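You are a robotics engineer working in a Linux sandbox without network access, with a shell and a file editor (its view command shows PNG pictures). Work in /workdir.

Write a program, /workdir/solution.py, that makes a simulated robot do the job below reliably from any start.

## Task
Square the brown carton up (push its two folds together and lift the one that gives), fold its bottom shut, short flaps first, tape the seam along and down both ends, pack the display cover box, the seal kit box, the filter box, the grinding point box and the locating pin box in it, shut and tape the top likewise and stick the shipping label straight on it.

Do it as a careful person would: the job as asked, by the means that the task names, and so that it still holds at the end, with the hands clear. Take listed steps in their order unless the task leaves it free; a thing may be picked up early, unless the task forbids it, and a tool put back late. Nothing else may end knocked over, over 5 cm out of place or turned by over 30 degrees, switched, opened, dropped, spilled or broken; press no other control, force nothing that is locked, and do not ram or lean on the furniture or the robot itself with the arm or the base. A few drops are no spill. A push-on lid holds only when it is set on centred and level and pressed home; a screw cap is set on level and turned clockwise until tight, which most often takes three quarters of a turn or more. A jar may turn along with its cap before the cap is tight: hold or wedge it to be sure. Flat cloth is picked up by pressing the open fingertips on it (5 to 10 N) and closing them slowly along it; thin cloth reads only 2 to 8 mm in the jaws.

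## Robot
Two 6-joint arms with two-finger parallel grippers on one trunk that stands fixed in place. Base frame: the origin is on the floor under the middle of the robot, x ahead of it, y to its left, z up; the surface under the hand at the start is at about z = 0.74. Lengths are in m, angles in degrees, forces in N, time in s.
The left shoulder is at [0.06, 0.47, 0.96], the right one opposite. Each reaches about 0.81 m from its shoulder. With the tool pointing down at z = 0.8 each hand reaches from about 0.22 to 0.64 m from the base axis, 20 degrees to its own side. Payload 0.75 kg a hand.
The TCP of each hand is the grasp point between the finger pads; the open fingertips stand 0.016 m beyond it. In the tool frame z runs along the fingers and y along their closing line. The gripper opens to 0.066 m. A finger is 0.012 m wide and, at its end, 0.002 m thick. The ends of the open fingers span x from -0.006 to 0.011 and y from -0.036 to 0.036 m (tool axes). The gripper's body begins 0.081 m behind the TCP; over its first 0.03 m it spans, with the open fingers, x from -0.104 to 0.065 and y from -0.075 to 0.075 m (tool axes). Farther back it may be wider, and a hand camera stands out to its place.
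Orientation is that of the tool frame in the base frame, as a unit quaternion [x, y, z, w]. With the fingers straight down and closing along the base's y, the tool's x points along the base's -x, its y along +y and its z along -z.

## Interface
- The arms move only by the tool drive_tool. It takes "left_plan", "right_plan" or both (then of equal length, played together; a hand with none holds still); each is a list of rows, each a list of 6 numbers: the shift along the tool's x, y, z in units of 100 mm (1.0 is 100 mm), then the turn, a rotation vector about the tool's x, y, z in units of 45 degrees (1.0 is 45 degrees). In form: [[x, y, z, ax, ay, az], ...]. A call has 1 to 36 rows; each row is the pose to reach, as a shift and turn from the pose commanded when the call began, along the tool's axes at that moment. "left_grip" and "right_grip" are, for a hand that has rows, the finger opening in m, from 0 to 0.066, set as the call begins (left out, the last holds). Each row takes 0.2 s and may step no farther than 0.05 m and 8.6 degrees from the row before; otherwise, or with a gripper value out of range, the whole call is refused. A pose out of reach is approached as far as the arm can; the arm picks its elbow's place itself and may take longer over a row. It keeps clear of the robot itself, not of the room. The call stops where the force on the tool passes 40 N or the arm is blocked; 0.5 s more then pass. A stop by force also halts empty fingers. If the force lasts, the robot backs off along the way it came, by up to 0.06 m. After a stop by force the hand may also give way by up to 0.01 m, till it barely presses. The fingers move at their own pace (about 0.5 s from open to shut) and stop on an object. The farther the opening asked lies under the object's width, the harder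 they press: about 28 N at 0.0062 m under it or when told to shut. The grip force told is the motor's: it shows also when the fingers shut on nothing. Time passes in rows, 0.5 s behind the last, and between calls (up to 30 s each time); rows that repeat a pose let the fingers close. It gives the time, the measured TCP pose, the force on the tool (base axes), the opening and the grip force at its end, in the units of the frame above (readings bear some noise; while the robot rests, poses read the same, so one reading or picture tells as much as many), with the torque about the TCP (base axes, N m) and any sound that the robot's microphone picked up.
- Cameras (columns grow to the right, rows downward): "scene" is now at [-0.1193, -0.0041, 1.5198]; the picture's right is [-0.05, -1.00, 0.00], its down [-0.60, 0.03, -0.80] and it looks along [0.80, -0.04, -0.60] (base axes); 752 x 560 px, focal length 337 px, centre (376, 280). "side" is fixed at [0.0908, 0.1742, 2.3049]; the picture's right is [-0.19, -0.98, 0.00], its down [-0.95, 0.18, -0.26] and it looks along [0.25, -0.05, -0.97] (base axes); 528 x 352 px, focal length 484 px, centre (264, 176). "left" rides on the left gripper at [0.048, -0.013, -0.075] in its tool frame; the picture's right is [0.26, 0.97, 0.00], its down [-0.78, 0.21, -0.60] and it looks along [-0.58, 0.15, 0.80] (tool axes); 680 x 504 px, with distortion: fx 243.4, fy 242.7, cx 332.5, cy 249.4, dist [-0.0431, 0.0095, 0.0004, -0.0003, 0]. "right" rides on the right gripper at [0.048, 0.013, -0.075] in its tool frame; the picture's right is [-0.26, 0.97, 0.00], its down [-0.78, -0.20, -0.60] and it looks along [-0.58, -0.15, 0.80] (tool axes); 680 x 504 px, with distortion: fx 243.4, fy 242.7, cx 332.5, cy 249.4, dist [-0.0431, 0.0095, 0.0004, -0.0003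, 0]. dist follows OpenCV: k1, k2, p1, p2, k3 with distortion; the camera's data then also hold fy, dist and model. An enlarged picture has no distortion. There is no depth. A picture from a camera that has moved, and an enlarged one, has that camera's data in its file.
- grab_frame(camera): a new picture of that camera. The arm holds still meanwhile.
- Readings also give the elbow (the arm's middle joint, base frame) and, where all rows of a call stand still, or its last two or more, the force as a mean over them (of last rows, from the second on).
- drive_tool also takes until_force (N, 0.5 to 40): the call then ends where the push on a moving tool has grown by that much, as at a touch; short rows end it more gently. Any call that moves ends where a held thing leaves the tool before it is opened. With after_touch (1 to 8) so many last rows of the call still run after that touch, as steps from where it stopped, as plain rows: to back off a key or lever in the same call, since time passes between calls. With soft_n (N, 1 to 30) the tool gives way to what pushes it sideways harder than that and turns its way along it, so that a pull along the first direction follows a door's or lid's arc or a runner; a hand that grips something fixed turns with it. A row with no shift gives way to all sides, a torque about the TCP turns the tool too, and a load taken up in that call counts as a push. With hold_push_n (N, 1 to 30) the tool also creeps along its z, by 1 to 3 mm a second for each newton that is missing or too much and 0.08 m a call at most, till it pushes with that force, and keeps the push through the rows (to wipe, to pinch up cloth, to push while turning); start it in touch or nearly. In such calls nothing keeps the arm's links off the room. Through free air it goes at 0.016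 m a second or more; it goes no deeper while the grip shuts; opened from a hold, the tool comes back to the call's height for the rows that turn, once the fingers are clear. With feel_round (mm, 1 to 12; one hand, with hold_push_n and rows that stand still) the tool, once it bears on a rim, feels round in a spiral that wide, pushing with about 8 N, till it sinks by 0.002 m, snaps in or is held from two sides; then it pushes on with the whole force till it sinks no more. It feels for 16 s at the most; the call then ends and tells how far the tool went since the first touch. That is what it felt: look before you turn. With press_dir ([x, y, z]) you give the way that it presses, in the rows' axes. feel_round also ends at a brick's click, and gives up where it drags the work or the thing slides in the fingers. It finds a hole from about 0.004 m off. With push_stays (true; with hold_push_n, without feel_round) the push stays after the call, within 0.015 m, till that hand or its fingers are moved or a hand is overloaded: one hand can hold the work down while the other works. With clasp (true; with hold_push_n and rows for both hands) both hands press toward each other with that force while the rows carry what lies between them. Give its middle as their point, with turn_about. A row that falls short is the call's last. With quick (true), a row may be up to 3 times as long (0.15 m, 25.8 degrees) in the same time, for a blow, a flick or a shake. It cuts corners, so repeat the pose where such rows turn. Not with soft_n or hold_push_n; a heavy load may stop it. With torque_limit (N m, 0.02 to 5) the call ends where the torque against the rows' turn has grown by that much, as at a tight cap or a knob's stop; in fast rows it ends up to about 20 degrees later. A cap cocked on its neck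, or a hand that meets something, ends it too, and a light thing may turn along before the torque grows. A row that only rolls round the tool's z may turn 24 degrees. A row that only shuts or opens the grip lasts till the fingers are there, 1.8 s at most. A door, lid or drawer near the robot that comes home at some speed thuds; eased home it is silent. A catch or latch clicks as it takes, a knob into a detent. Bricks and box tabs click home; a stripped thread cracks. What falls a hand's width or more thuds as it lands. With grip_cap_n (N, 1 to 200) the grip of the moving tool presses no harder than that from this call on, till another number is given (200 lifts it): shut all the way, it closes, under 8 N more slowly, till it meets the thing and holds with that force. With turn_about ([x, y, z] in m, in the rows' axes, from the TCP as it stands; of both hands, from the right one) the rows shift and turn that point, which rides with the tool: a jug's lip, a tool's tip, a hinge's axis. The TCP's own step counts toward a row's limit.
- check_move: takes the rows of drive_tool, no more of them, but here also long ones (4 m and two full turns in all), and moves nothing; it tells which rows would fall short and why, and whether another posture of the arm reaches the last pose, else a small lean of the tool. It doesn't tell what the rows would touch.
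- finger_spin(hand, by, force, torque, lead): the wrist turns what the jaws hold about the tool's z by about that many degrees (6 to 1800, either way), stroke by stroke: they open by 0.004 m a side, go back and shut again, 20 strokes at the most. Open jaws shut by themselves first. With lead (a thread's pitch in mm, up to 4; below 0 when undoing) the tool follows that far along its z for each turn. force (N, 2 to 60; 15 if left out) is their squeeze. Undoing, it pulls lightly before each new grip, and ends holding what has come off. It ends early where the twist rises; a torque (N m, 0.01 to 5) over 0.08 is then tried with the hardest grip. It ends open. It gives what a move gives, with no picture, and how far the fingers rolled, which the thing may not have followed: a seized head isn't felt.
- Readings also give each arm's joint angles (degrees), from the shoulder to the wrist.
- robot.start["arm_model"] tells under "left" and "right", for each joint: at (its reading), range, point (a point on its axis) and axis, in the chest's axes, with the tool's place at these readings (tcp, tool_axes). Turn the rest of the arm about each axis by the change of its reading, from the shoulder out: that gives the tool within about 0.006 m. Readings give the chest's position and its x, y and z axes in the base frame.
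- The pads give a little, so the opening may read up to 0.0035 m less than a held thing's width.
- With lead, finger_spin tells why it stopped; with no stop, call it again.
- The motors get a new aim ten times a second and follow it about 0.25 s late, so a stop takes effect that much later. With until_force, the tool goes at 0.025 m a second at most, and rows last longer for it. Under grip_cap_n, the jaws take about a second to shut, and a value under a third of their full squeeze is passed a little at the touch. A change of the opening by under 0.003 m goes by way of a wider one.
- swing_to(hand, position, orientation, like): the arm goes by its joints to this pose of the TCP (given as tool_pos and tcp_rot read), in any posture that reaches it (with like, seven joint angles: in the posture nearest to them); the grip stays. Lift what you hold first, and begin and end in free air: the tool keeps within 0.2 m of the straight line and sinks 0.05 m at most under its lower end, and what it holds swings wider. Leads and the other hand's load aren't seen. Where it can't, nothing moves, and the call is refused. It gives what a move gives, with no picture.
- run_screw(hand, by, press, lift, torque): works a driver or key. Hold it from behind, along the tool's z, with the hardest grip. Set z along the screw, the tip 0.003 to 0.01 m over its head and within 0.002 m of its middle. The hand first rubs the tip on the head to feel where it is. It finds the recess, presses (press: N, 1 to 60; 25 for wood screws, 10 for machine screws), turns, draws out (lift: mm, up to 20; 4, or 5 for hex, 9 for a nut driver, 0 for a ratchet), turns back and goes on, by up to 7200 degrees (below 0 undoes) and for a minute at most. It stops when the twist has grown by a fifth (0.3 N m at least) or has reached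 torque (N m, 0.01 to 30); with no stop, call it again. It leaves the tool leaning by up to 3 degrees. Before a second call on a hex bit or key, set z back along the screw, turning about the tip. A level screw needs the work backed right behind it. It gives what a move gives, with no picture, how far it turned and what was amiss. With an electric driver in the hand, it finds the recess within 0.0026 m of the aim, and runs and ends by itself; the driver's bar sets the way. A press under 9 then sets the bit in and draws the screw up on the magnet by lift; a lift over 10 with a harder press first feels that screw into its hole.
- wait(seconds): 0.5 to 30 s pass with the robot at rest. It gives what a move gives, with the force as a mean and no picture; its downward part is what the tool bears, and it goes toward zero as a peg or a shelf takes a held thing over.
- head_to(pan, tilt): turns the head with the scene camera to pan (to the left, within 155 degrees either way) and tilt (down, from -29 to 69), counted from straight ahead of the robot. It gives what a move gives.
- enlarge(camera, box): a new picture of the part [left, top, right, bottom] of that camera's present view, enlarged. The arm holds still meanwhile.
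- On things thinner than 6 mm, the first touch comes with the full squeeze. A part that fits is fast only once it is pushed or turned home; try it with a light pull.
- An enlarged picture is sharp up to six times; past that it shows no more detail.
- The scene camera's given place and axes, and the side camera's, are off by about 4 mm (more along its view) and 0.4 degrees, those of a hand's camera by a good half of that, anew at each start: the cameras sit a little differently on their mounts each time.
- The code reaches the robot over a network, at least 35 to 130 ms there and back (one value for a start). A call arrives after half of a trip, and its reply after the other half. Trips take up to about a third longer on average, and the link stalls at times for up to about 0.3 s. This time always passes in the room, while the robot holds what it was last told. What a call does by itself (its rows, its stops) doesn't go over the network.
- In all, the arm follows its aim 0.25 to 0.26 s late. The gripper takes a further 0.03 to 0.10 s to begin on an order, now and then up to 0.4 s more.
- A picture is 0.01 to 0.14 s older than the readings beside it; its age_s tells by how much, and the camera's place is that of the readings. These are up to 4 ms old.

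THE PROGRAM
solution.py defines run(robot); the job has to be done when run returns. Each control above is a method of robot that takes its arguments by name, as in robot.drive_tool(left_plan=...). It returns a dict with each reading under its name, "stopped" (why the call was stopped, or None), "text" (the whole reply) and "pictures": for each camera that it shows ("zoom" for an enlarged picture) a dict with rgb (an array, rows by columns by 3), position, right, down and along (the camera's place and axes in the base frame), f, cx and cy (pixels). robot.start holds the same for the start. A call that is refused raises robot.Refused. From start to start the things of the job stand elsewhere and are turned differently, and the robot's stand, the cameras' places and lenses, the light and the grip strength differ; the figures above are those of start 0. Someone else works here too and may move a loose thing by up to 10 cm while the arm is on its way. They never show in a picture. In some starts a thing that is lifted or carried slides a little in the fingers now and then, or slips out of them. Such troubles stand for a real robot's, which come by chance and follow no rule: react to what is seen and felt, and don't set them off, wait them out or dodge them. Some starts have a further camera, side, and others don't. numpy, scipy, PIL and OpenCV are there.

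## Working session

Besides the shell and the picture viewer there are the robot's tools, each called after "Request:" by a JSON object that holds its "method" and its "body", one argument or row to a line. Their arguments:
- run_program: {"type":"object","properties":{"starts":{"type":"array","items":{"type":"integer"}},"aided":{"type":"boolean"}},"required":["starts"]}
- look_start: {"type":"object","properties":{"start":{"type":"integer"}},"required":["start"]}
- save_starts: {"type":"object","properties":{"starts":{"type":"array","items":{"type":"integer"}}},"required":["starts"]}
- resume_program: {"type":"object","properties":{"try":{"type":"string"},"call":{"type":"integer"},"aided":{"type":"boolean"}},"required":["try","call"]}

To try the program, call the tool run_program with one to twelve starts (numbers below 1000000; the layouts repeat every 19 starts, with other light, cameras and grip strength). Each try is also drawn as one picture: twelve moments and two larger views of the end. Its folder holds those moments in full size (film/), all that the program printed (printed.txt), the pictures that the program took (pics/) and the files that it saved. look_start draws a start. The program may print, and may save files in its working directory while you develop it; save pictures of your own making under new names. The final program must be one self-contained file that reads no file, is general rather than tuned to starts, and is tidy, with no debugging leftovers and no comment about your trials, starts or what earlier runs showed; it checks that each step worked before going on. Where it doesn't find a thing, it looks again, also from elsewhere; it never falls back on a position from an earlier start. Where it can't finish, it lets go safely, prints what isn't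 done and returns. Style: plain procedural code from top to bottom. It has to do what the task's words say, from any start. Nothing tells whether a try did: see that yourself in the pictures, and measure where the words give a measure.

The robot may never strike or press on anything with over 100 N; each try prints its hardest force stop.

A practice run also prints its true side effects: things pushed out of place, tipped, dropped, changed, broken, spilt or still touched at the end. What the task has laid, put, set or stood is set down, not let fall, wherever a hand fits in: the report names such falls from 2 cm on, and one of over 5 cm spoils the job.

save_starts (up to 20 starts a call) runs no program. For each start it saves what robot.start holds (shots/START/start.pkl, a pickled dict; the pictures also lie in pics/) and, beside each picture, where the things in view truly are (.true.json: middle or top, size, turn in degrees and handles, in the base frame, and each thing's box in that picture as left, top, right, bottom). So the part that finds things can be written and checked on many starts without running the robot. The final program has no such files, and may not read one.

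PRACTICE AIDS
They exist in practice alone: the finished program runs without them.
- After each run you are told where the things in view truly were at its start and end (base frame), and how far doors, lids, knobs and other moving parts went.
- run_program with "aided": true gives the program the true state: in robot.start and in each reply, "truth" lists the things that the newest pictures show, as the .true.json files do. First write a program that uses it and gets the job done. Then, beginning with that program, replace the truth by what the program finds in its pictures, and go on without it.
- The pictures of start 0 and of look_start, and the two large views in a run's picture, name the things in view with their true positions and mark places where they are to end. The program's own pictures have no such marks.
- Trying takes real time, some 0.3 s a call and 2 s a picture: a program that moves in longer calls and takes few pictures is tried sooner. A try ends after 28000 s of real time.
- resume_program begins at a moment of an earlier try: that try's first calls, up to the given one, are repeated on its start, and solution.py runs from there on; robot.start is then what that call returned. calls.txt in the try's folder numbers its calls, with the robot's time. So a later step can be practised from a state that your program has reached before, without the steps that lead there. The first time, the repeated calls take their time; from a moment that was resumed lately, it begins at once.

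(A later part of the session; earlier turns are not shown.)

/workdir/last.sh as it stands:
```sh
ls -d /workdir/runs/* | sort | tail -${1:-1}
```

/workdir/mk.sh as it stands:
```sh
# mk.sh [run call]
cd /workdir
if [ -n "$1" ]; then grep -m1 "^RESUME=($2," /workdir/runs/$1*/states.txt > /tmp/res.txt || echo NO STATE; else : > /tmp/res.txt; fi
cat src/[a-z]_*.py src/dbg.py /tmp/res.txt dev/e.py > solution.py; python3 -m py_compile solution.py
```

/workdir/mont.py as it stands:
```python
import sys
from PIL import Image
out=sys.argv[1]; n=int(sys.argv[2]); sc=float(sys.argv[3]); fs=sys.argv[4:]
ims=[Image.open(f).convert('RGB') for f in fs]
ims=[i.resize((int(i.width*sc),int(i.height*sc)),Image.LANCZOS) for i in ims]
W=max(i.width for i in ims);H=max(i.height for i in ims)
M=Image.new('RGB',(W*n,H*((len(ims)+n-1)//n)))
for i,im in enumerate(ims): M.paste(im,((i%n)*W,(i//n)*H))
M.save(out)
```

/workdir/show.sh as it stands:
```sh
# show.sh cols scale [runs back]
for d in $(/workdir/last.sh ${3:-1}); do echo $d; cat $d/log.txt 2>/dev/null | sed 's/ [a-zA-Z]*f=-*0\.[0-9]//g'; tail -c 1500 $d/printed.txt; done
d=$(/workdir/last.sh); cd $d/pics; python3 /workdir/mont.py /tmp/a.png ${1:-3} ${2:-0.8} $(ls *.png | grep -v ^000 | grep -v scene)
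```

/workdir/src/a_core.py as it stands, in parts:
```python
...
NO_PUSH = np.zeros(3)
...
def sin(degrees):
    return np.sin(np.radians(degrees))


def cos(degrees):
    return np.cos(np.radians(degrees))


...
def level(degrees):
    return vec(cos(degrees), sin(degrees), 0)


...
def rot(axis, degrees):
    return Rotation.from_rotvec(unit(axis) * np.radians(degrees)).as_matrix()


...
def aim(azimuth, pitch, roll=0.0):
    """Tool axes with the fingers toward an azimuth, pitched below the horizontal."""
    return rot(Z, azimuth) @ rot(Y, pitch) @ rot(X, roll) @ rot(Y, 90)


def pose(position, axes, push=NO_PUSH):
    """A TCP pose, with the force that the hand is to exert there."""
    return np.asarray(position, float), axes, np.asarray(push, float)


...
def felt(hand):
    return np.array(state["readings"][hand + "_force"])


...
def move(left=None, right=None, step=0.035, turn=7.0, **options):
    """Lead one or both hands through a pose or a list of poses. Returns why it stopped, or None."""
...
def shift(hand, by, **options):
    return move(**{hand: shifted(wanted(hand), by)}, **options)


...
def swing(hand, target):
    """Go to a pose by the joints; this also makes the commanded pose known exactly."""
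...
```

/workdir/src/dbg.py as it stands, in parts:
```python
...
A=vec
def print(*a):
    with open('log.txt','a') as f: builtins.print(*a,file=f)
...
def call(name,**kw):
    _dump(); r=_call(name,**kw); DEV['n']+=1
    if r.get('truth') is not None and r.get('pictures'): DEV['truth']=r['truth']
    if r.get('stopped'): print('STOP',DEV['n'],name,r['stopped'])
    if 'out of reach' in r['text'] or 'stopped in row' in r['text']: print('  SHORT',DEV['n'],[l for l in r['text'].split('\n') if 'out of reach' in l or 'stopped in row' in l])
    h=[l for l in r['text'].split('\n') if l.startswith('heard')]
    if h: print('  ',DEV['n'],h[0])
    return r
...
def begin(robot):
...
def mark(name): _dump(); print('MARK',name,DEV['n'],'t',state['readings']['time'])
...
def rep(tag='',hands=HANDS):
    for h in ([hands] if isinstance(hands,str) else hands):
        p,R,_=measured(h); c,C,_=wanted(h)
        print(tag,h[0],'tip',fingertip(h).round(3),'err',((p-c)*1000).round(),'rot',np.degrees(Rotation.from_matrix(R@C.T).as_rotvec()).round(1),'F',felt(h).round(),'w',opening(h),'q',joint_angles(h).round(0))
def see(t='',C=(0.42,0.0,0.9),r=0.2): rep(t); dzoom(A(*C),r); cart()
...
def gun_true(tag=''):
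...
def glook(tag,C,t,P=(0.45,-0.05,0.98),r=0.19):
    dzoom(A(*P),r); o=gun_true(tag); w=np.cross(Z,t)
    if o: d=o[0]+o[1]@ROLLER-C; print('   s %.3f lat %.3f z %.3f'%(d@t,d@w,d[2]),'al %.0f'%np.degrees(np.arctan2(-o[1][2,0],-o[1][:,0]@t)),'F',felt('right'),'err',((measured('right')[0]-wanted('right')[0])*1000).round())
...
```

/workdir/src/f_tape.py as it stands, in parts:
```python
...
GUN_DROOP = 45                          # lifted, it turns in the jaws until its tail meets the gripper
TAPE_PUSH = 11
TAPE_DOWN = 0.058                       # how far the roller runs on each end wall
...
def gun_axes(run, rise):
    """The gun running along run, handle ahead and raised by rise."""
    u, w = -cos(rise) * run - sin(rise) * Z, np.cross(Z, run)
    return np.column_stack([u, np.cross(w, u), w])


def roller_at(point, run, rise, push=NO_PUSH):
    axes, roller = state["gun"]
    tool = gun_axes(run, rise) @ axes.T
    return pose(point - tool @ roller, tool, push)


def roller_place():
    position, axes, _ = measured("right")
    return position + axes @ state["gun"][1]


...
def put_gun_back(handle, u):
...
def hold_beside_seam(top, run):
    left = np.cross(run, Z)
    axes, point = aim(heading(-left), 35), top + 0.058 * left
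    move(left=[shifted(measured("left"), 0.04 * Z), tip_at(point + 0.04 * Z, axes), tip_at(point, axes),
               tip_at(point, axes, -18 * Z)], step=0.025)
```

```bash
cd /workdir; cat runs/039_start2/log.txt | cut -c1-170 | head -70; ls runs/037_start2/pics; cd runs/037_start2/pics; python3 /workdir/mont.py /tmp/a.png 3 0.7 $(ls *.png | grep -v ^000 | grep -v scene | head -9)
```

```text
 l tip [ 0.328 -0.013  0.923] err [-0. -0.  0.] rot [0. 0. 0.] F [ 0.  2. 11.] w 0.0655 q [ 63.  19.  98. -12.  27.  17.]
 r tip [ 0.443 -0.303  0.967] err [-1. -1. -1.] rot [-0.3  0.3 -0.1] F [ 4.  0. -5.] w 0.0218 q [  24.   13.   88.   -0.   79. -166.]
 C=([0.38, -0.113, 0.866], -15.0, 90) Fbf=90.3 bbf=88.3 bw=88.6 lbf=90.1 ltf=-0.0 lw=91.4 rbf=90.4
 roller [ 0.582 -0.307  0.84 ] u [ 0.63  0.14 -0.76] yaw 12.0 tilt 48 gam 40.8 g [ 0.037 -0.002 -0.011] pry 2.0 w 0.0218
pre roller [ 0.565 -0.077  0.847] u [ 0.09  0.   -1.  ] yaw -11.0 tilt 90 gam 43.6 g [ 0.031  0.003 -0.007] pry 5.1 w 0.0218
   s -0.172 lat -0.006 z -0.072 al 85 F [-9.7 -4.6 -6.8] err [-3.  4. -1.]
 roller [ 0.565 -0.077  0.847] u [ 0.09  0.   -1.  ] yaw -11.0 tilt 90 gam 43.6 g [ 0.031  0.003 -0.007] pry 5.1 w 0.0218
(array([[ 0.6857, -0.0608,  0.7253],
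       [-0.0883, -0.9961, -0.    ],
       [ 0.7225, -0.0641, -0.6884]]), array([0.1452, 0.0217, 0.1424]))
MARK pre 99 t 134.8
roll -0.126 -0.058 90 [-11.   3.  -0.] -> -0.096 -0.057 [18.5  6.  -0.5]
roll -0.096 -0.058 90 [-11.   3.  -0.] -> -0.083 -0.058 [21.2  6.1 -1.9]
roll -0.083 -0.058 90 [-11.   3.  -0.] -> -0.075 -0.056 [21.1  3.9 -0.7]
roll -0.075 -0.058 90 [-11.   3.  -0.] -> -0.072 -0.055 [21.8  3.4 -0.5]
wall roller [ 0.506 -0.066  0.858] u [ 0.17 -0.05 -0.98] yaw -31.0 tilt 84 gam 45.2 g [ 0.03   0.003 -0.006] pry 16.5 w 0.0252
   s -0.112 lat -0.001 z -0.061 al 80 F [21.8  3.4 -0.5] err [ 1. -1.  2.]
roll -0.072 -0.046 90 [-11.   3.  -0.] -> -0.068 -0.047 [10.7 -3.5 -9.3]
   106 heard: rip
roll -0.068 -0.034 90 [-11.   3.  -0.] -> -0.064 -0.037 [ 11.9  -2.4 -11. ]
roll -0.064 -0.022 90 [-11.   3.  -0.] -> -0.061 -0.028 [13.4 -2.3 -9.2]
   108 heard: rip
roll -0.061 -0.010 90 [-11.   3.  -0.] -> -0.057 -0.013 [ 4.6 -7.3 -9.9]
roll -0.057 0.002 90 [-11.   3.  -0.] -> -0.053 -0.003 [ 9.2 -4.4 -9.3]
   110 heard: rip
roll -0.053 0.014 90 [-11.   3.  -0.] -> -0.006 0.020 [-6.5 -4.  -7. ]
over roller [ 0.389 -0.043  0.939] u [-0.13 -0.09 -0.99] yaw -141.0 tilt 83 gam 50.2 g [ 0.027  0.01  -0.003] pry 3.2 w 0.0216
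   s 0.007 lat 0.007 z 0.020 al 96 F [-6.5 -4.  -7. ] err [-27.  22.   2.]
   112 heard: snap, rip
roll -0.031 0.014 75 [0. 0. 0.] -> -0.029 0.016 [8.  7.8 0.2]
roll -0.031 0.014 75 [ -0.  -0. -11.] -> -0.028 0.010 [1.2 0.7 8.5]
roll -0.031 0.010 75 [ -0.  -0. -11.] -> -0.028 0.010 [3.4 4.6 9. ]
top roller [ 0.416 -0.07   0.933] u [ 0.2  -0.19 -0.96] yaw -48.0 tilt 80 gam 51.2 g [ 0.033  0.002 -0.009] pry 4.6 w 0.0216
   s -0.026 lat 0.026 z 0.014 al 76 F [3.4 4.6 9. ] err [-1.  3. -0.]
roll -0.011 0.010 75 [ -0.  -0. -11.] -> -0.015 0.009 [6.1 4.1 6.8]
roll 0.009 0.009 75 [ -0.  -0. -11.] -> 0.005 0.007 [5.4 5.3 5.9]
aside roller [ 0.385 -0.075  0.934] u [ 0.22 -0.25 -0.94] yaw -51.0 tilt 77 gam 53.8 g [ 0.034  0.002 -0.008] pry 6.1 w 0.0216
   s 0.003 lat 0.039 z 0.015 al 73 F [5.4 5.3 5.9] err [ 2. -3. -2.]
MARK aside 119 t 155.4
roll 0.029 0.007 75 [ -0.  -0. -11.] -> 0.028 0.003 [5.7 6.3 5.5]
roll 0.049 0.003 70 [ -0.  -0. -11.] -> 0.051 -0.005 [5.5 6.4 3.6]
   122 heard: snap
roll 0.069 -0.005 64 [ -0.  -0. -11.] -> 0.073 -0.015 [2.  6.9 3.7]
roll 0.089 -0.015 59 [ -0.  -0. -11.] -> 0.090 -0.024 [1.5 0.9 3.2]
roll 0.109 -0.024 53 [ -0.  -0. -11.] -> 0.118 -0.040 [1.1 0.  1.8]
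roll 0.129 -0.040 47 [ -0.  -0. -11.] -> 0.141 -0.060 [-0.7  0.1  0.8]
roll 0.149 -0.060 41 [ -0.  -0. -11.] -> 0.160 -0.084 [ 0.5 -3.7 -1.7]
edge roller [ 0.158 -0.117  0.898] u [ 0.33 -0.83 -0.46] yaw -69.0 tilt 54 gam 86.9 g [ 0.049 -0.    -0.011] pry 6.0 w 0.0216
   s 0.211 lat 0.139 z -0.021 al 41 F [ 0.5 -3.7 -1.7] err [ -4.  -5. -19.]
roll 0.160 -0.084 40 [11. -3.  0.] -> 0.111 -0.072 [-2.  0.  0.]
roll 0.111 -0.096 40 [11. -3.  0.] -> 0.062 -0.081 [-0.7  7.3 -3.6]
roll 0.062 -0.107 40 [11. -3.  0.] -> 0.013 -0.088 [-0.5  5.8 -1.3]
roll 0.013 -0.119 40 [11. -3.  0.] -> -0.041 -0.093 [-2.8 -2.1  4.5]
roll -0.041 -0.130 40 [11. -3.  0.] -> -0.096 -0.097 [-4.4 -2.7  9.8]
down roller [ 0.341 -0.203  0.915] u [ 0.14 -0.98 -0.16] yaw -82.0 tilt 57 gam 107.6 g [ 0.052  0.002 -0.014] pry 7.0 w 0.0216
   s 0.012 lat 0.174 z -0.004 al 22 F [-4.4 -2.7  9.8] err [ 36. -18.  19.]
MARK down 133 t 175.3
roll -0.096 -0.130 50 [ 5. -1.  0.] -> -0.123 -0.119 [-4.6 -5.1 -1. ]
cut roller [ 0.399 -0.216  0.904] u [ 0.12 -0.95 -0.28] yaw -83.0 tilt 46 gam 106.0 g [ 0.048  0.004 -0.009] pry 7.0 w 0.0216
   s -0.047 lat 0.171 z -0.015 al 37 F [-4.6 -5.1 -1. ] err [ 17. -12.   7.]
roll -0.123 -0.130 60 [ 5. -1.  0.] -> -0.154 -0.122 [-5.  -3.  -4.6]
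cut roller [ 0.536 -0.085  0.799] u [ 0.5  -0.13 -0.85] yaw -18.0 tilt 84 gam 42.8 g [ 0.036  0.004 -0.008] pry 4.0 w 0.0221
   s -0.146 lat 0.009 z -0.120 al 59 F [-5.  -3.  -4.6] err [ 19. -15.   5.]
roll -0.154 -0.130 70 [ 5. -1.  0.] -> -0.185 -0.124 [-8.5 -4.6 -4.4]
cut roller [ 0.563 -0.103  0.795] u [ 0.34 -0.11 -0.93] yaw -24.0 tilt 84 gam 44.4 g [ 0.033  0.004 -0.01 ] pry 3.2 w 0.0216
   s -0.176 lat 0.020 z -0.124 al 69 F [-8.5 -4.6 -4.4] err [ 18. -19.   5.]
roll -0.145 -0.130 70 [0. 0. 0.] -> -0.142 -0.129 [ 9.7  5.9 -4.9]
roll -0.135 0.050 70 [0. 0. 0.] -> -0.134 0.050 [ -8.8  -7.8 -11. ]
 l tip [0.413 0.119 1.018] err [-0.  1. -1.] rot [0.3 0.2 0.1] F [ 2. -2. -2.] w 0.0655 q [ 24.  18.  88.  57.  73. -98.]
 r tip [ 0.445 -0.301  0.898] err [ 0.  1. -0.] rot [-0.1 -0.  -0.1] F [-0. -1. -4.] w 0.0547 q [  24.   17.   96.   -0.   67. -166.]
122_zoom.json
122_zoom.png
125_zoom.json
125_zoom.png
129_zoom.json
129_zoom.png
131_zoom.json
131_zoom.png
135_zoom.json
135_zoom.png
139_zoom.json
139_zoom.png
141_zoom.json
141_zoom.png
143_zoom.json
143_zoom.png
145_zoom.json
145_zoom.png
147_zoom.json
147_zoom.png
151_zoom.json
151_zoom.png
```

View /tmp/a.png

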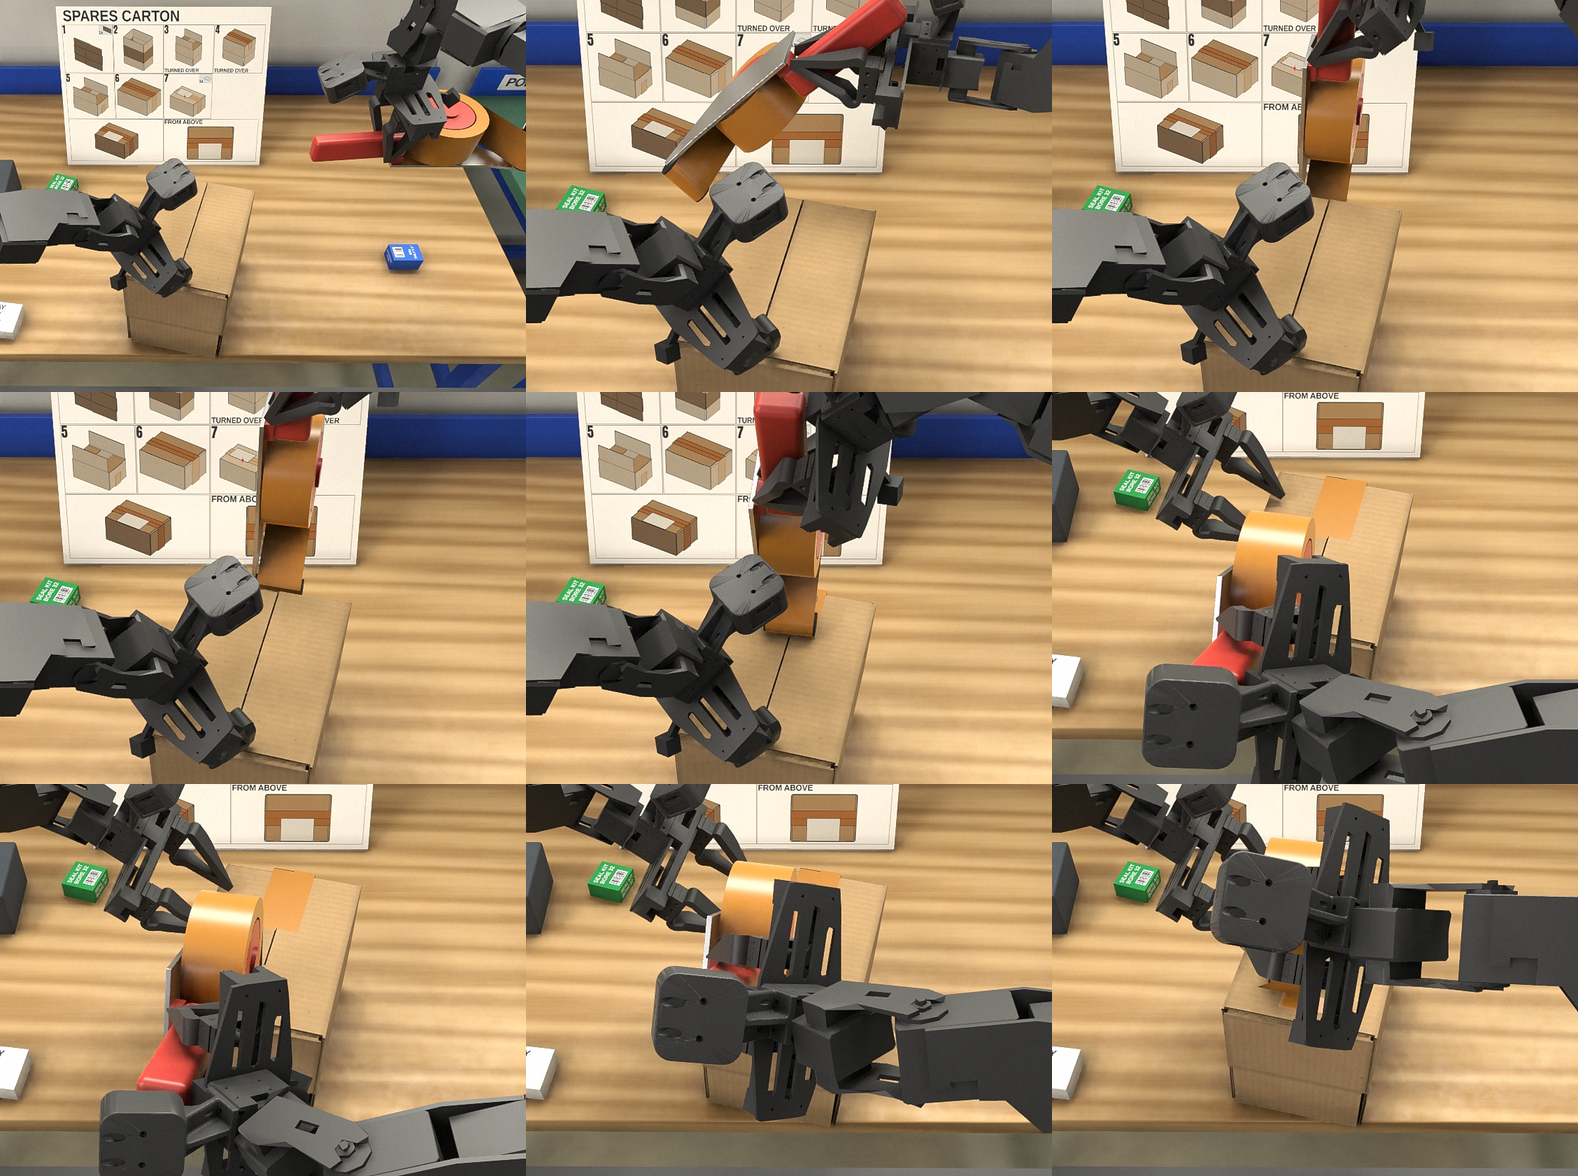

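```bash
cd /workdir; python3 - <<'E'
s=open('src/f_tape.py').read()
s=s.replace('''    u, w = -cos(rise) * run - sin(rise) * Z, np.cross(Z, run)
    return np.column_stack([u, np.cross(w, u), w])''','''    u, w = -cos(rise) * run - sin(rise) * Z, np.cross(Z, run)
    return rot(run, -GUN_LEAN) @ np.column_stack([u, np.cross(w, u), w])''')
s=s.replace("TAPE_PUSH = 11","GUN_LEAN = 3                            # keeps it against that stop when it is pressed down\nTAPE_PUSH = 11")
open('src/f_tape.py','w').write(s)
E
cat > dev/e.py <<'E'
def run(robot):
    begin(robot); C=A(0.3975,-0.038,0.919); t=-level(-15)
    def roll(s,z,al,F=NO_PUSH,step=0.009):
        move(right=roller_at(C+s*t+z*Z,t,al,F),step=step); p=roller_place()-C
        print('roll %.3f %.3f %.0f'%(s,z,al),'F %.0f %.0f'%(F@t,F[2]),'-> %.3f %.3f'%(p@t,p[2]),felt('right')); return p@t,p[2]
    roll(-0.15,-0.058,90); glook('pre',C,t)
    roll(-0.120,-0.058,90,9*t); glook('wall',C,t)
    s0,_=roll(-0.120,-0.02,90,9*t); glook('up',C,t)
    z=-0.02
    while z<0.02:
        z+=0.004; s,h=roll(-0.120,z,90,9*t)
        if s-s0>0.012: break
    glook('over',C,t); mark('over')
    s,h=roll(-0.085,h,75,-11*Z); glook('top',C,t)
    for s in (-0.06,-0.04):
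        _,h=roll(s,h,75,-11*Z)
    hold_beside_seam(C-0.03*t,t); glook('aside',C,t); mark('aside')
    for s in (-0.01,0.02,0.05,0.075,0.095):
        _,h=roll(s,h,75,-11*Z)
    glook('end',C,t,(0.33,-0.03,0.95)); rep('','right'); mark('end')
    for al in (60,45,30):
        _,h=roll(0.095,h,al,-8*Z); glook('tilt',C,t,(0.33,-0.03,0.95)); rep('','right')
    for i in range(2): _,h=roll(0.095,h,30,-8*Z)
    glook('tilt',C,t,(0.33,-0.03,0.95)); mark('tilt')
E
python3 - <<'E'
import numpy as np
from scipy.spatial.transform import Rotation as R
t=np.array([-1,0,0.]);u=np.array([0,0,-1.])
print(R.from_rotvec(t*np.radians(-3)).apply(u))
E
./mk.sh 039 99
```

```text
[ 0.          0.05233596 -0.99862953]
```

Request:
{"method": "resume_program", "body": {
  "try": "039_start2",
  "call": 99,
  "aided": true
}}

```text
start 2: the program ran to its end; ended at 169 s after 36 calls; force stops 0; side effects: pk carton back bottom is still touched; pk gun is still touched; picture: runs/040_start2/film.png
truly, at the start (base frame, m): brown carton middle [0.465, 0.125, 0.742], turned -90.0 degrees; display cover box middle [0.344, 0.31, 0.752], turned -98.0 degrees; brown carton inside top [0.42, 0.125, 0.818], turned -90.0 degrees; seal kit box middle [0.67, 0.221, 0.752], turned -18.0 degrees; filter box middle [0.489, 0.428, 0.758], turned -147.0 degrees; grinding point box middle [0.357, 0.568, 0.751], turned 152.0 degrees; locating pin box middle [0.484, -0.443, 0.754], turned -180.0 degrees; shipping label middle [0.6, 0.37, 0.815], turned -90.0 degrees; brown carton back bottom flap middle [0.376, -0.025, 0.751], turned to 0.0 degrees (shut 90.0, open 0.0); brown carton back wall middle [0.465, -0.025, 0.751], turned to 178.0 degrees (shut 90.0, open 0.0);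 brown carton front bottom flap middle [0.376, 0.125, 0.742], turned to 0.0 degrees (shut 90.0, open 0.0); brown carton left bottom flap middle [0.38, 0.16, 0.748], turned to 0.0 degrees (shut 90.0, open 0.0); brown carton left wall middle [0.465, 0.16, 0.748], turned to 2.0 degrees (shut 90.0, open 0.0); brown carton back top flap middle [0.554, -0.025, 0.751], turned to 0.0 degrees (shut 90.0, open 0.0); label feeder middle [0.626, 0.37, 0.777], turned -90.0 degrees; brown carton front top flap middle [0.554, 0.125, 0.742], turned to 0.0 degrees (shut 90.0, open 0.0)
truly, at the end (base frame, m): brown carton middle [0.38, -0.112, 0.866], turned -15.0 degrees; display cover box middle [0.344, 0.31, 0.752], turned -98.0 degrees; brown carton inside top [0.399, -0.038, 0.911], turned -15.0 degrees; seal kit box middle [0.67, 0.221, 0.752], turned -18.0 degrees; filter box middle [0.489, 0.428, 0.758], turned -147.0 degrees; grinding point box middle [0.357, 0.568, 0.751], turned 152.0 degrees; locating pin box middle [0.484, -0.443, 0.754], turned -180.0 degrees; shipping label middle [0.6, 0.37, 0.815], turned -90.0 degrees; brown carton back bottom flap middle [0.405, 0.001, 0.917], turned to 90.1 degrees (shut 90.0, open 0.0); brown carton back wall middle [0.415, 0.037, 0.866], turned to 88.6 degrees (shut 90.0, open 0.0); red tape gun middle [0.202, 0.011, 1.041], turned -13.0 degrees; brown carton right bottom flap middle [0.468, -0.057, 0.913], turned to 90.4 degrees (shut 90.0, open 0.0); brown carton front bottom flap middle [0.39, -0.075, 0.917], turned to 90.3 degrees (shut 90.0, open 0.0); brown carton right wall middle [0.506, -0.065, 0.866], turned to 91.4 degrees (shut 90.0, open 0.0); brown carton left bottom flap middle [0.326, -0.018, 0.913], turned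 to 90.0 degrees (shut 90.0, open 0.0); brown carton left wall middle [0.289, -0.009, 0.866], turned to 91.4 degrees (shut 90.0, open 0.0)
truly, parts that move: brown carton back bottom flap turns from 90 (shut) to 0 (open) degrees: 0 at the start, 0 to 90.1 on the way, 90.1 at the end; brown carton back wall turns from 90 (shut) to 0 (open) degrees: 178 at the start, 88.6 to 178 on the way, 88.6 at the end; brown carton front bottom flap turns from 90 (shut) to 0 (open) degrees: 0 at the start, 0 to 90.3 on the way, 90.3 at the end; brown carton left bottom flap turns from 90 (shut) to 0 (open) degrees: 0 at the start, 0 to 90.1 on the way, 90 at the end; brown carton left wall turns from 90 (shut) to 0 (open) degrees: 2 at the start, 2 to 91.4 on the way, 91.4 at the end; brown carton back top flap turns from 90 (shut) to 0 (open) degrees: 0 at the start, -0.8 to 0 on the way, -0.8 at the end; brown carton front top flap turns from 90 (shut) to 0 (open) degrees: 0 at the start, 0 to 1.1 on the way, 1.1 at the end; brown carton right bottom flap turns from 90 (shut) to 0 (open) degrees: 90.4 at the start, 90.4 to 90.4 on the way, 90.4 at the end
```

```bash
cd /workdir; ./show.sh 4 0.52 | cut -c1-170
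```

```text
/workdir/runs/040_start2
roll -0.150 -0.058 90 F 0 0 -> -0.152 -0.058 [15.7  7.8 -0.1]
pre roller [ 0.545 -0.08   0.859] u [ 0.02  0.05 -1.  ] yaw 80.0 tilt 92 gam 43.7 g [ 0.03   0.002 -0.007] pry 5.4 w 0.0221
   s -0.153 lat 0.002 z -0.060 al 90 F [15.7  7.8 -0.1] err [ 2. -2. -1.]
roll -0.120 -0.058 90 F 9 -0 -> -0.100 -0.058 [18.6  4.8 -1.8]
wall roller [ 0.519 -0.061  0.855] u [ 0.1   0.04 -0.99] yaw 12.0 tilt 92 gam 43.6 g [ 0.029  0.005 -0.007] pry 12.3 w 0.023
   s -0.124 lat -0.010 z -0.064 al 85 F [18.6  4.8 -1.8] err [-10.  10.  -1.]
   104 heard: rip
roll -0.120 -0.020 90 F 9 -0 -> -0.097 -0.020 [-7.3 -8.9 -9.7]
up roller [ 0.518 -0.06   0.892] u [ 0.09  0.04 -0.99] yaw 11.0 tilt 92 gam 43.6 g [ 0.029  0.003 -0.007] pry 12.2 w 0.023
   s -0.122 lat -0.010 z -0.027 al 85 F [-7.3 -8.9 -9.7] err [-11.  12.  -2.]
roll -0.120 -0.016 90 F 9 -0 -> -0.097 -0.016 [-7.6 -8.3 -9.8]
roll -0.120 -0.012 90 F 9 -0 -> -0.097 -0.014 [-0.2 -4.6 -7.1]
   108 heard: rip
roll -0.120 -0.008 90 F 9 -0 -> -0.096 -0.007 [ -7.4  -7.6 -10.1]
roll -0.120 -0.004 90 F 9 -0 -> -0.096 -0.003 [-7.  -8.6 -8.5]
roll -0.120 0.000 90 F 9 -0 -> -0.096 0.000 [-4.4 -7.9 -9.3]
roll -0.120 0.004 90 F 9 -0 -> -0.095 0.005 [-1.8 -6.5 -7.6]
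   112 heard: rip
roll -0.120 0.008 90 F 9 -0 -> -0.092 0.014 [ 0.9 -2.3 -2.4]
roll -0.120 0.012 90 F 9 -0 -> -0.065 0.019 [ 8.   5.  -1.6]
over roller [ 0.466 -0.04   0.934] u [-0.05  0.06 -1.  ] yaw 136.0 tilt 93 gam 44.4 g [ 0.027  0.002 -0.008] pry 5.1 w 0.0216
   s -0.066 lat -0.016 z 0.015 al 94 F [ 8.   5.  -1.6] err [-36.  30.   4.]
MARK over 114 t 145.8
   115 heard: rip
roll -0.085 0.019 75 F 0 -11 -> -0.080 0.013 [7.  5.4 5. ]
top roller [ 0.475 -0.059  0.933] u [ 0.26 -0.02 -0.97] yaw -9.0 tilt 90 gam 43.2 g [ 0.032  0.003 -0.009] pry 5.5 w 0.0216
   s -0.081 lat 0.001 z 0.014 al 75 F [7.  5.4 5. ] err [-2.  2. -5.]
   117 heard: rip
roll -0.060 0.013 75 F 0 -11 -> -0.065 0.013 [7.2 4.  6.3]
   118 heard: rip
roll -0.040 0.013 75 F 0 -11 -> -0.045 0.012 [5.7 4.  7.4]
aside roller [ 0.439 -0.054  0.933] u [ 0.28 -0.03 -0.96] yaw -8.0 tilt 91 gam 43.7 g [ 0.034  0.003 -0.008] pry 5.5 w 0.0216
   s -0.045 lat 0.005 z 0.014 al 74 F [5.2 3.6 6. ] err [ 1. -4. -1.]
MARK aside 120 t 154.6
   121 heard: rip
roll -0.010 0.012 75 F 0 -11 -> -0.015 0.012 [6.2 4.  6.3]
   122 heard: rip
roll 0.020 0.012 75 F 0 -11 -> 0.015 0.011 [5.2 3.7 7.1]
   123 heard: rip
roll 0.050 0.011 75 F 0 -11 -> 0.045 0.010 [5.  5.3 6.3]
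   124 heard: rip
roll 0.075 0.010 75 F 0 -11 -> 0.071 0.010 [3.4 4.7 6.1]
   125 heard: rip
roll 0.095 0.010 75 F 0 -11 -> 0.090 0.010 [3.7 3.9 7.2]
end roller [ 0.312 -0.014  0.932] u [ 0.28 -0.01 -0.96] yaw -5.0 tilt 92 gam 42.4 g [ 0.035  0.002 -0.008] pry 5.6 w 0.0216
   s 0.089 lat -0.001 z 0.013 al 74 F [3.7 3.9 7.2] err [ 2. -3. -0.]
 r tip [ 0.299 -0.005  1.122] err [ 2. -3. -0.] rot [-0.3 -0.4 -0.1] F [4. 4. 7.] w 0.0216 q [ 62.   1.  87.   3.  44. -18.]
MARK end 126 t 161.2
   127 heard: rip
roll 0.095 0.010 60 F 0 -8 -> 0.103 0.004 [1.6 3.4 0.8]
tilt roller [ 0.3   -0.012  0.932] u [ 0.49 -0.07 -0.87] yaw -9.0 tilt 91 gam 42.2 g [ 0.039  0.001 -0.007] pry 6.3 w 0.0216
   s 0.101 lat 0.000 z 0.013 al 60 F [1.6 3.4 0.8] err [-3. -2. -4.]
 r tip [0.245 0.008 1.108] err [-3. -2. -4.] rot [-0.2  1.6 -0.3] F [2. 3. 1.] w 0.0216 q [ 76.  -1.  94. -28.  42.   6.]
roll 0.095 0.004 45 F 0 -8 -> 0.097 -0.002 [0.4 1.  3.6]
tilt roller [ 0.303 -0.008  0.932] u [ 0.71 -0.13 -0.69] yaw -11.0 tilt 90 gam 41.8 g [ 0.044 -0.    -0.006] pry 6.7 w 0.0216
   s 0.099 lat -0.005 z 0.013 al 44 F [0.4 1.  3.6] err [ 0. -1. -4.]
 r tip [0.206 0.023 1.08 ] err [ 0. -1. -4.] rot [-0.1  0.8 -0.6] F [0. 1. 4.] w 0.0216 q [ 89.   3.  98. -57.  48.  28.]
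roll 0.095 -0.002 30 F 0 -8 -> 0.095 -0.006 [0.7 0.5 3.7]
tilt roller [ 0.299 -0.006  0.929] u [ 0.86 -0.18 -0.48] yaw -13.0 tilt 90 gam 41.9 g [ 0.047 -0.002 -0.004] pry 6.7 w 0.0216
   s 0.103 lat -0.006 z 0.010 al 29 F [0.7 0.5 3.7] err [ 1. -1. -3.]
 r tip [0.17  0.034 1.043] err [ 1. -1. -3.] rot [ 0.1  0.4 -0.6] F [1. 0. 4.] w 0.0216 q [ 98.  12. 101. -77.  58.  42.]
roll 0.095 -0.006 30 F 0 -8 -> 0.096 -0.008 [-1.2  1.2  4.8]
roll 0.095 -0.008 30 F 0 -8 -> 0.097 -0.009 [-0.5  2.   4.6]
tilt roller [ 0.299 -0.006  0.929] u [ 0.87 -0.18 -0.46] yaw -13.0 tilt 90 gam 42.6 g [ 0.048 -0.002 -0.004] pry 7.5 w 0.0218
   s 0.104 lat -0.006 z 0.010 al 28 F [-0.5  2.   4.6] err [-2.  0. -1.]
MARK tilt 135 t 168.7
```

View /tmp/a.png

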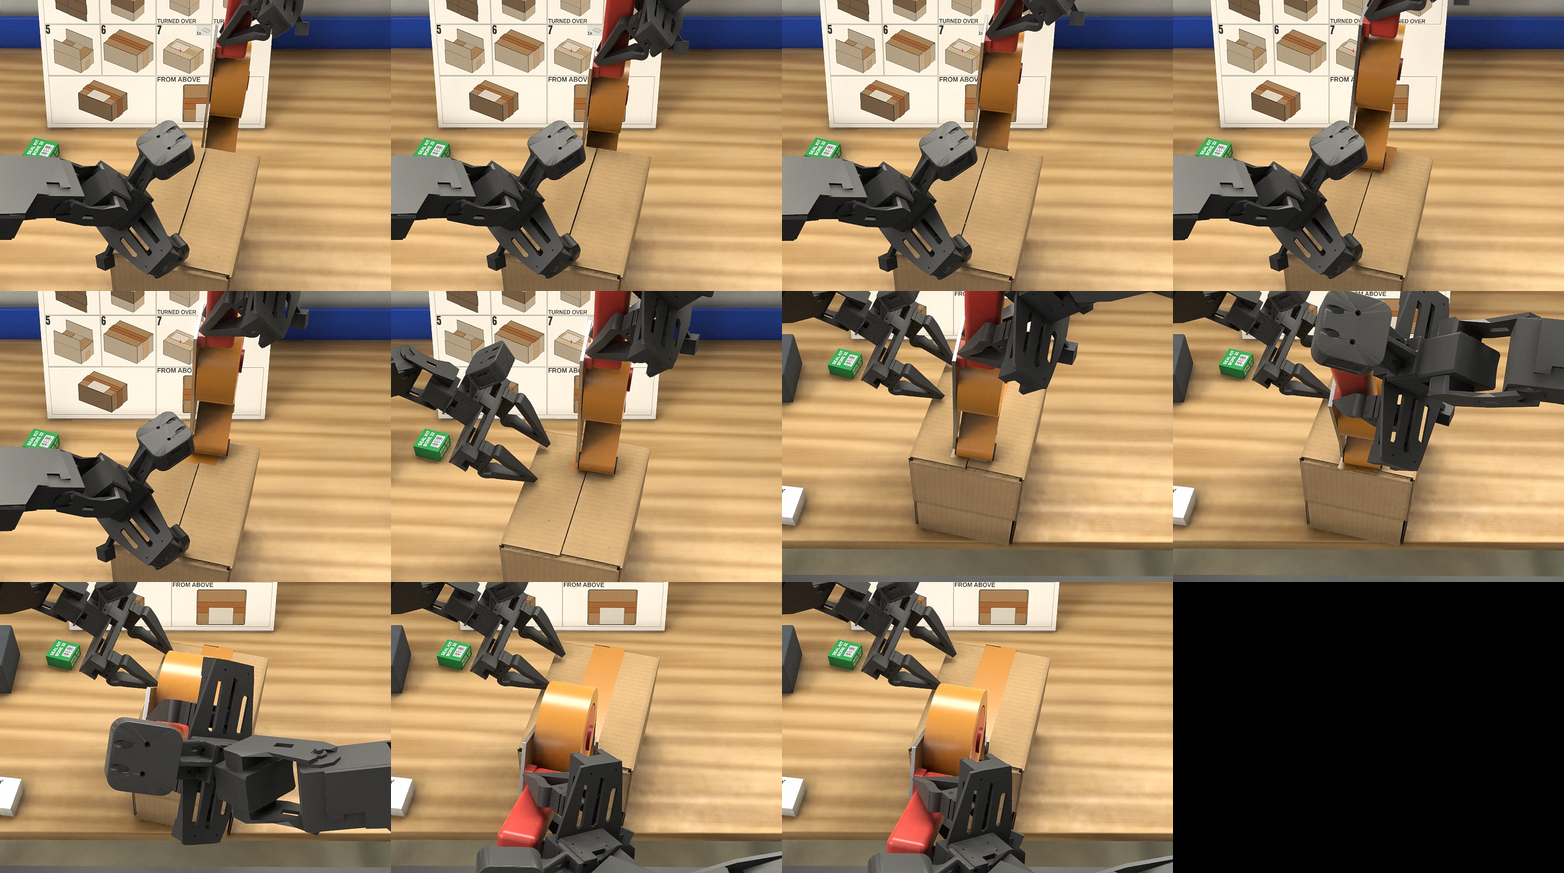

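```bash
cd /workdir; cat > dev/e.py <<'E'
def run(robot):
    begin(robot); C=A(0.3975,-0.038,0.919); t=-level(-15); V=(0.31,-0.03,0.92)
    def roll(s,z,al,F=NO_PUSH,step=0.009):
        move(right=roller_at(C+s*t+z*Z,t,al,F),step=step); p=roller_place()-C
        print('roll %.3f %.3f %.0f'%(s,z,al),'F %.0f %.0f'%(F@t,F[2]),'-> %.3f %.3f'%(p@t,p[2]),felt('right')); return p@t,p[2]
    roll(0.108,-0.006,30,-5*Z); roll(0.120,-0.006,30,-2*Z); glook('edge',C,t,V,0.15)
    roll(0.135,-0.012,30); roll(0.125,-0.02,30); glook('out',C,t,V,0.15)
    roll(0.116,-0.02,30,-8*t); glook('wall',C,t,V,0.15)
    roll(0.116,-0.045,30,-8*t); glook('wall',C,t,V,0.15); rep('','right')
    roll(0.116,-0.065,30,-8*t); glook('down',C,t,V,0.15); rep('','right'); mark('down')
    for al in (40,50,60,70):
        roll(0.116,-0.06,al,-5*t); glook('cut',C,t,V,0.15)
    roll(0.16,-0.06,70); glook('off',C,t,V,0.15)
    roll(0.17,0.05,70); glook('off',C,t,V,0.15)
    put_gun_back(A(0.4,-0.309,0.769),level(10)); shift('left',0.1*Z+0.1*Y); see('',(0.4,-0.1,0.85),0.2); gun_true(); mark('taped')
    swing('right',pose(A(0.60,-0.15,0.93),aim(150,75))); call('grab_frame',camera='right')
E
./mk.sh 040 135
```

```text
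(no output)
```

Request:
{"method": "resume_program", "body": {
  "try": "040_start2",
  "call": 135,
  "aided": true
}}

```text
start 2: the program ran to its end; ended at 204 s after 32 calls; force stops 0; side effects: none; picture: runs/041_start2/film.png
truly, at the start (base frame, m): brown carton middle [0.465, 0.125, 0.742], turned -90.0 degrees; display cover box middle [0.344, 0.31, 0.752], turned -98.0 degrees; brown carton inside top [0.42, 0.125, 0.818], turned -90.0 degrees; seal kit box middle [0.67, 0.221, 0.752], turned -18.0 degrees; filter box middle [0.489, 0.428, 0.758], turned -147.0 degrees; grinding point box middle [0.357, 0.568, 0.751], turned 152.0 degrees; locating pin box middle [0.484, -0.443, 0.754], turned -180.0 degrees; shipping label middle [0.6, 0.37, 0.815], turned -90.0 degrees; brown carton back bottom flap middle [0.376, -0.025, 0.751], turned to 0.0 degrees (shut 90.0, open 0.0); brown carton back wall middle [0.465, -0.025, 0.751], turned to 178.0 degrees (shut 90.0, open 0.0); brown carton front bottom flap middle [0.376, 0.125, 0.742], turned to 0.0 degrees (shut 90.0, open 0.0); brown carton left bottom flap middle [0.38, 0.16, 0.748], turned to 0.0 degrees (shut 90.0, open 0.0); brown carton left wall middle [0.465, 0.16, 0.748], turned to 2.0 degrees (shut 90.0, open 0.0); brown carton back top flap middle [0.554, -0.025, 0.751], turned to 0.0 degrees (shut 90.0, open 0.0); label feeder middle [0.626, 0.37, 0.777], turned -90.0 degrees; brown carton front top flap middle [0.554, 0.125, 0.742], turned to 0.0 degrees (shut 90.0, open 0.0)
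truly, at the end (base frame, m): brown carton middle [0.38, -0.112, 0.866], turned -15.0 degrees; display cover box middle [0.344, 0.31, 0.752], turned -98.0 degrees; brown carton inside top [0.399, -0.038, 0.911], turned -15.0 degrees; seal kit box middle [0.67, 0.221, 0.752], turned -18.0 degrees; filter box middle [0.489, 0.428, 0.758], turned -147.0 degrees; grinding point box middle [0.357, 0.568, 0.751], turned 152.0 degrees; locating pin box middle [0.484, -0.443, 0.754], turned -180.0 degrees; shipping label middle [0.6, 0.37, 0.815], turned -90.0 degrees; brown carton right wall middle [0.506, -0.065, 0.866], turned to 91.4 degrees (shut 90.0, open 0.0); brown carton right bottom flap middle [0.469, -0.057, 0.913], turned to 90.4 degrees (shut 90.0, open 0.0); red tape gun middle [0.495, -0.27, 0.769], turned 16.0 degrees; brown carton right top flap middle [0.506, -0.065, 0.782], turned to -0.0 degrees (shut 90.0, open 0.0); brown carton back bottom flap middle [0.406, 0.001, 0.917], turned to 90.3 degrees (shut 90.0, open 0.0); brown carton front bottom flap middle [0.39, -0.075, 0.917], turned to 90.2 degrees (shut 90.0, open 0.0); brown carton back wall middle [0.415, 0.038, 0.866], turned to 88.6 degrees (shut 90.0, open 0.0); brown carton front top flap middle [0.38, -0.111, 0.778], turned to 1.1 degrees (shut 90.0, open 0.0)
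truly, parts that move: brown carton back bottom flap turns from 90 (shut) to 0 (open) degrees: 0 at the start, 0 to 90.3 on the way, 90.3 at the end; brown carton back wall turns from 90 (shut) to 0 (open) degrees: 178 at the start, 88.6 to 178 on the way, 88.6 at the end; brown carton front bottom flap turns from 90 (shut) to 0 (open) degrees: 0 at the start, 0 to 90.3 on the way, 90.2 at the end; brown carton left bottom flap turns from 90 (shut) to 0 (open) degrees: 0 at the start, 0 to 90.1 on the way, 90 at the end; brown carton left wall turns from 90 (shut) to 0 (open) degrees: 2 at the start, 2 to 91.4 on the way, 91.4 at the end; brown carton back top flap turns from 90 (shut) to 0 (open) degrees: 0 at the start, -0.8 to 0 on the way, -0.6 at the end; brown carton front top flap turns from 90 (shut) to 0 (open) degrees: 0 at the start, 0 to 1.1 on the way, 1.1 at the end; brown carton right bottom flap turns from 90 (shut) to 0 (open) degrees: 90.4 at the start, 90.4 to 90.4 on the way, 90.4 at the end
```

```bash
cd /workdir; ./show.sh 4 0.52 | cut -c1-170
```

```text
/workdir/runs/041_start2
roll 0.108 -0.006 30 F 0 -5 -> 0.109 -0.009 [ 1.  -6.  -1.5]
roll 0.120 -0.006 30 F 0 -2 -> 0.122 -0.011 [ 1.8 -7.1 -4.5]
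edge roller [0.269 0.    0.921] u [ 0.84 -0.18 -0.5 ] yaw -13.0 tilt 90 gam 42.3 g [ 0.048 -0.002 -0.005] pry 5.1 w 0.0216
   s 0.134 lat -0.004 z 0.002 al 30 F [ 1.8 -7.1 -4.5] err [-1. -1. -4.]
roll 0.135 -0.012 30 F 0 0 -> 0.136 -0.012 [ 1.8 -7.  -3.5]
roll 0.125 -0.020 30 F 0 0 -> 0.126 -0.021 [-1.   6.5 -4.5]
out roller [0.266 0.003 0.91 ] u [ 0.85 -0.18 -0.5 ] yaw -13.0 tilt 90 gam 42.7 g [ 0.047 -0.001 -0.005] pry 5.1 w 0.0216
   s 0.138 lat -0.005 z -0.009 al 30 F [-1.   6.5 -4.5] err [-1.  1. -0.]
   142 heard: rip
roll 0.116 -0.020 30 F -8 0 -> 0.107 -0.017 [-7.1  8.1 -5.2]
wall roller [ 0.272 -0.007  0.902] u [ 0.8  -0.21 -0.56] yaw -15.0 tilt 91 gam 44.4 g [ 0.048 -0.001 -0.005] pry 0.3 w 0.0228
   s 0.130 lat 0.002 z -0.017 al 34 F [-7.1  8.1 -5.2] err [ 7. -1.  1.]
   144 heard: rip
roll 0.116 -0.045 30 F -8 0 -> 0.104 -0.041 [-5.2  1.2 -1.1]
wall roller [ 0.269 -0.011  0.875] u [ 0.79 -0.23 -0.57] yaw -17.0 tilt 91 gam 45.5 g [ 0.049 -0.    -0.005] pry -1.0 w 0.0228
   s 0.131 lat 0.007 z -0.044 al 35 F [-5.2  1.2 -1.1] err [10. -2.  1.]
 r tip [0.159 0.038 1.004] err [10. -2.  1.] rot [-0.7 -0.9 -0.8] F [-5.  1. -1.] w 0.0228 q [100.  16. 103. -80.  59.  48.]
roll 0.116 -0.065 30 F -8 0 -> 0.103 -0.060 [-5.4  1.3 -1.3]
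down roller [ 0.269 -0.01   0.855] u [ 0.79 -0.23 -0.57] yaw -17.0 tilt 91 gam 45.4 g [ 0.049  0.001 -0.005] pry -1.0 w 0.0228
   s 0.131 lat 0.006 z -0.064 al 35 F [-5.4  1.3 -1.3] err [11. -2.  2.]
 r tip [0.16  0.038 0.985] err [11. -2.  2.] rot [-0.7 -1.  -0.9] F [-5.  1. -1.] w 0.0228 q [100.  18. 104. -82.  59.  52.]
MARK down 147 t 176.2
roll 0.116 -0.060 40 F -5 0 -> 0.104 -0.055 [-3.   6.4 -6.4]
cut roller [ 0.27  -0.013  0.862] u [ 0.68 -0.21 -0.7 ] yaw -17.0 tilt 90 gam 46.5 g [ 0.046  0.001 -0.005] pry -0.7 w 0.0228
   s 0.130 lat 0.009 z -0.057 al 44 F [-3.   6.4 -6.4] err [ 8. -2.  1.]
   150 heard: snap
roll 0.116 -0.060 50 F -5 0 -> 0.108 -0.056 [-3.1  1.5 -8.6]
cut roller [ 0.267 -0.012  0.864] u [ 0.56 -0.16 -0.81] yaw -16.0 tilt 90 gam 46.5 g [ 0.043  0.002 -0.006] pry -0.4 w 0.0228
   s 0.133 lat 0.009 z -0.055 al 54 F [-3.1  1.5 -8.6] err [ 3. -2.  2.]
roll 0.116 -0.060 60 F -5 0 -> 0.114 -0.050 [-4.9  2.6 -5.5]
cut roller [ 0.264 -0.009  0.871] u [ 0.42 -0.11 -0.9 ] yaw -15.0 tilt 90 gam 47.2 g [ 0.04   0.003 -0.006] pry -0.2 w 0.0228
   s 0.136 lat 0.007 z -0.048 al 64 F [-4.9  2.6 -5.5] err [-1.  1.  9.]
roll 0.116 -0.060 70 F -5 0 -> 0.120 -0.044 [-8.1  2.4 -3. ]
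cut roller [ 0.258 -0.008  0.877] u [ 0.25 -0.06 -0.97] yaw -13.0 tilt 90 gam 48.4 g [ 0.037  0.004 -0.007] pry -0.7 w 0.0228
   s 0.143 lat 0.007 z -0.042 al 75 F [-8.1  2.4 -3. ] err [-6.  4. 16.]
roll 0.160 -0.060 70 F 0 0 -> 0.162 -0.052 [ 0.8 -0.4 -3.7]
off roller [0.233 0.011 0.872] u [ 0.31  0.01 -0.95] yaw -2.0 tilt 93 gam 42.2 g [ 0.037  0.003 -0.007] pry 2.7 w 0.0221
   s 0.172 lat -0.005 z -0.047 al 72 F [ 0.8 -0.4 -3.7] err [-2. -2.  8.]
roll 0.170 0.050 70 F 0 0 -> 0.171 0.051 [-1.2 -6.6 -8.4]
off roller [0.225 0.009 0.974] u [ 0.3  -0.02 -0.95] yaw -5.0 tilt 92 gam 42.8 g [ 0.036  0.    -0.009] pry 2.6 w 0.0221
   s 0.179 lat -0.001 z 0.055 al 73 F [-1.2 -6.6 -8.4] err [-0. -0.  1.]
 l tip [0.443 0.11  1.018] err [ 1. -0. -1.] rot [-0.1 -0.1  0.1] F [ 7. -3. -2.] w 0.0655 q [ 24.  24.  79.  57.  75. -96.]
 r tip [ 0.444 -0.301  0.9  ] err [-0. -0.  2.] rot [-0.2 -0.  -0.2] F [ 1. -0. -3.] w 0.0547 q [  24.   16.   96.   -0.   67. -166.]
 C=([0.38, -0.112, 0.866], -15.0, 90) Fbf=90.2 Ftf=1.1 bbf=90.3 bw=88.6 lbf=90.0 rbf=90.4 rw=91.4
 roller [ 0.643 -0.284  0.769] u [0.96 0.28 0.  ] yaw 16.0 tilt 0 gam 90.1 g [0.036 0.    0.147] pry 6.2 w 0.0547
MARK taped 165 t 201.7
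```

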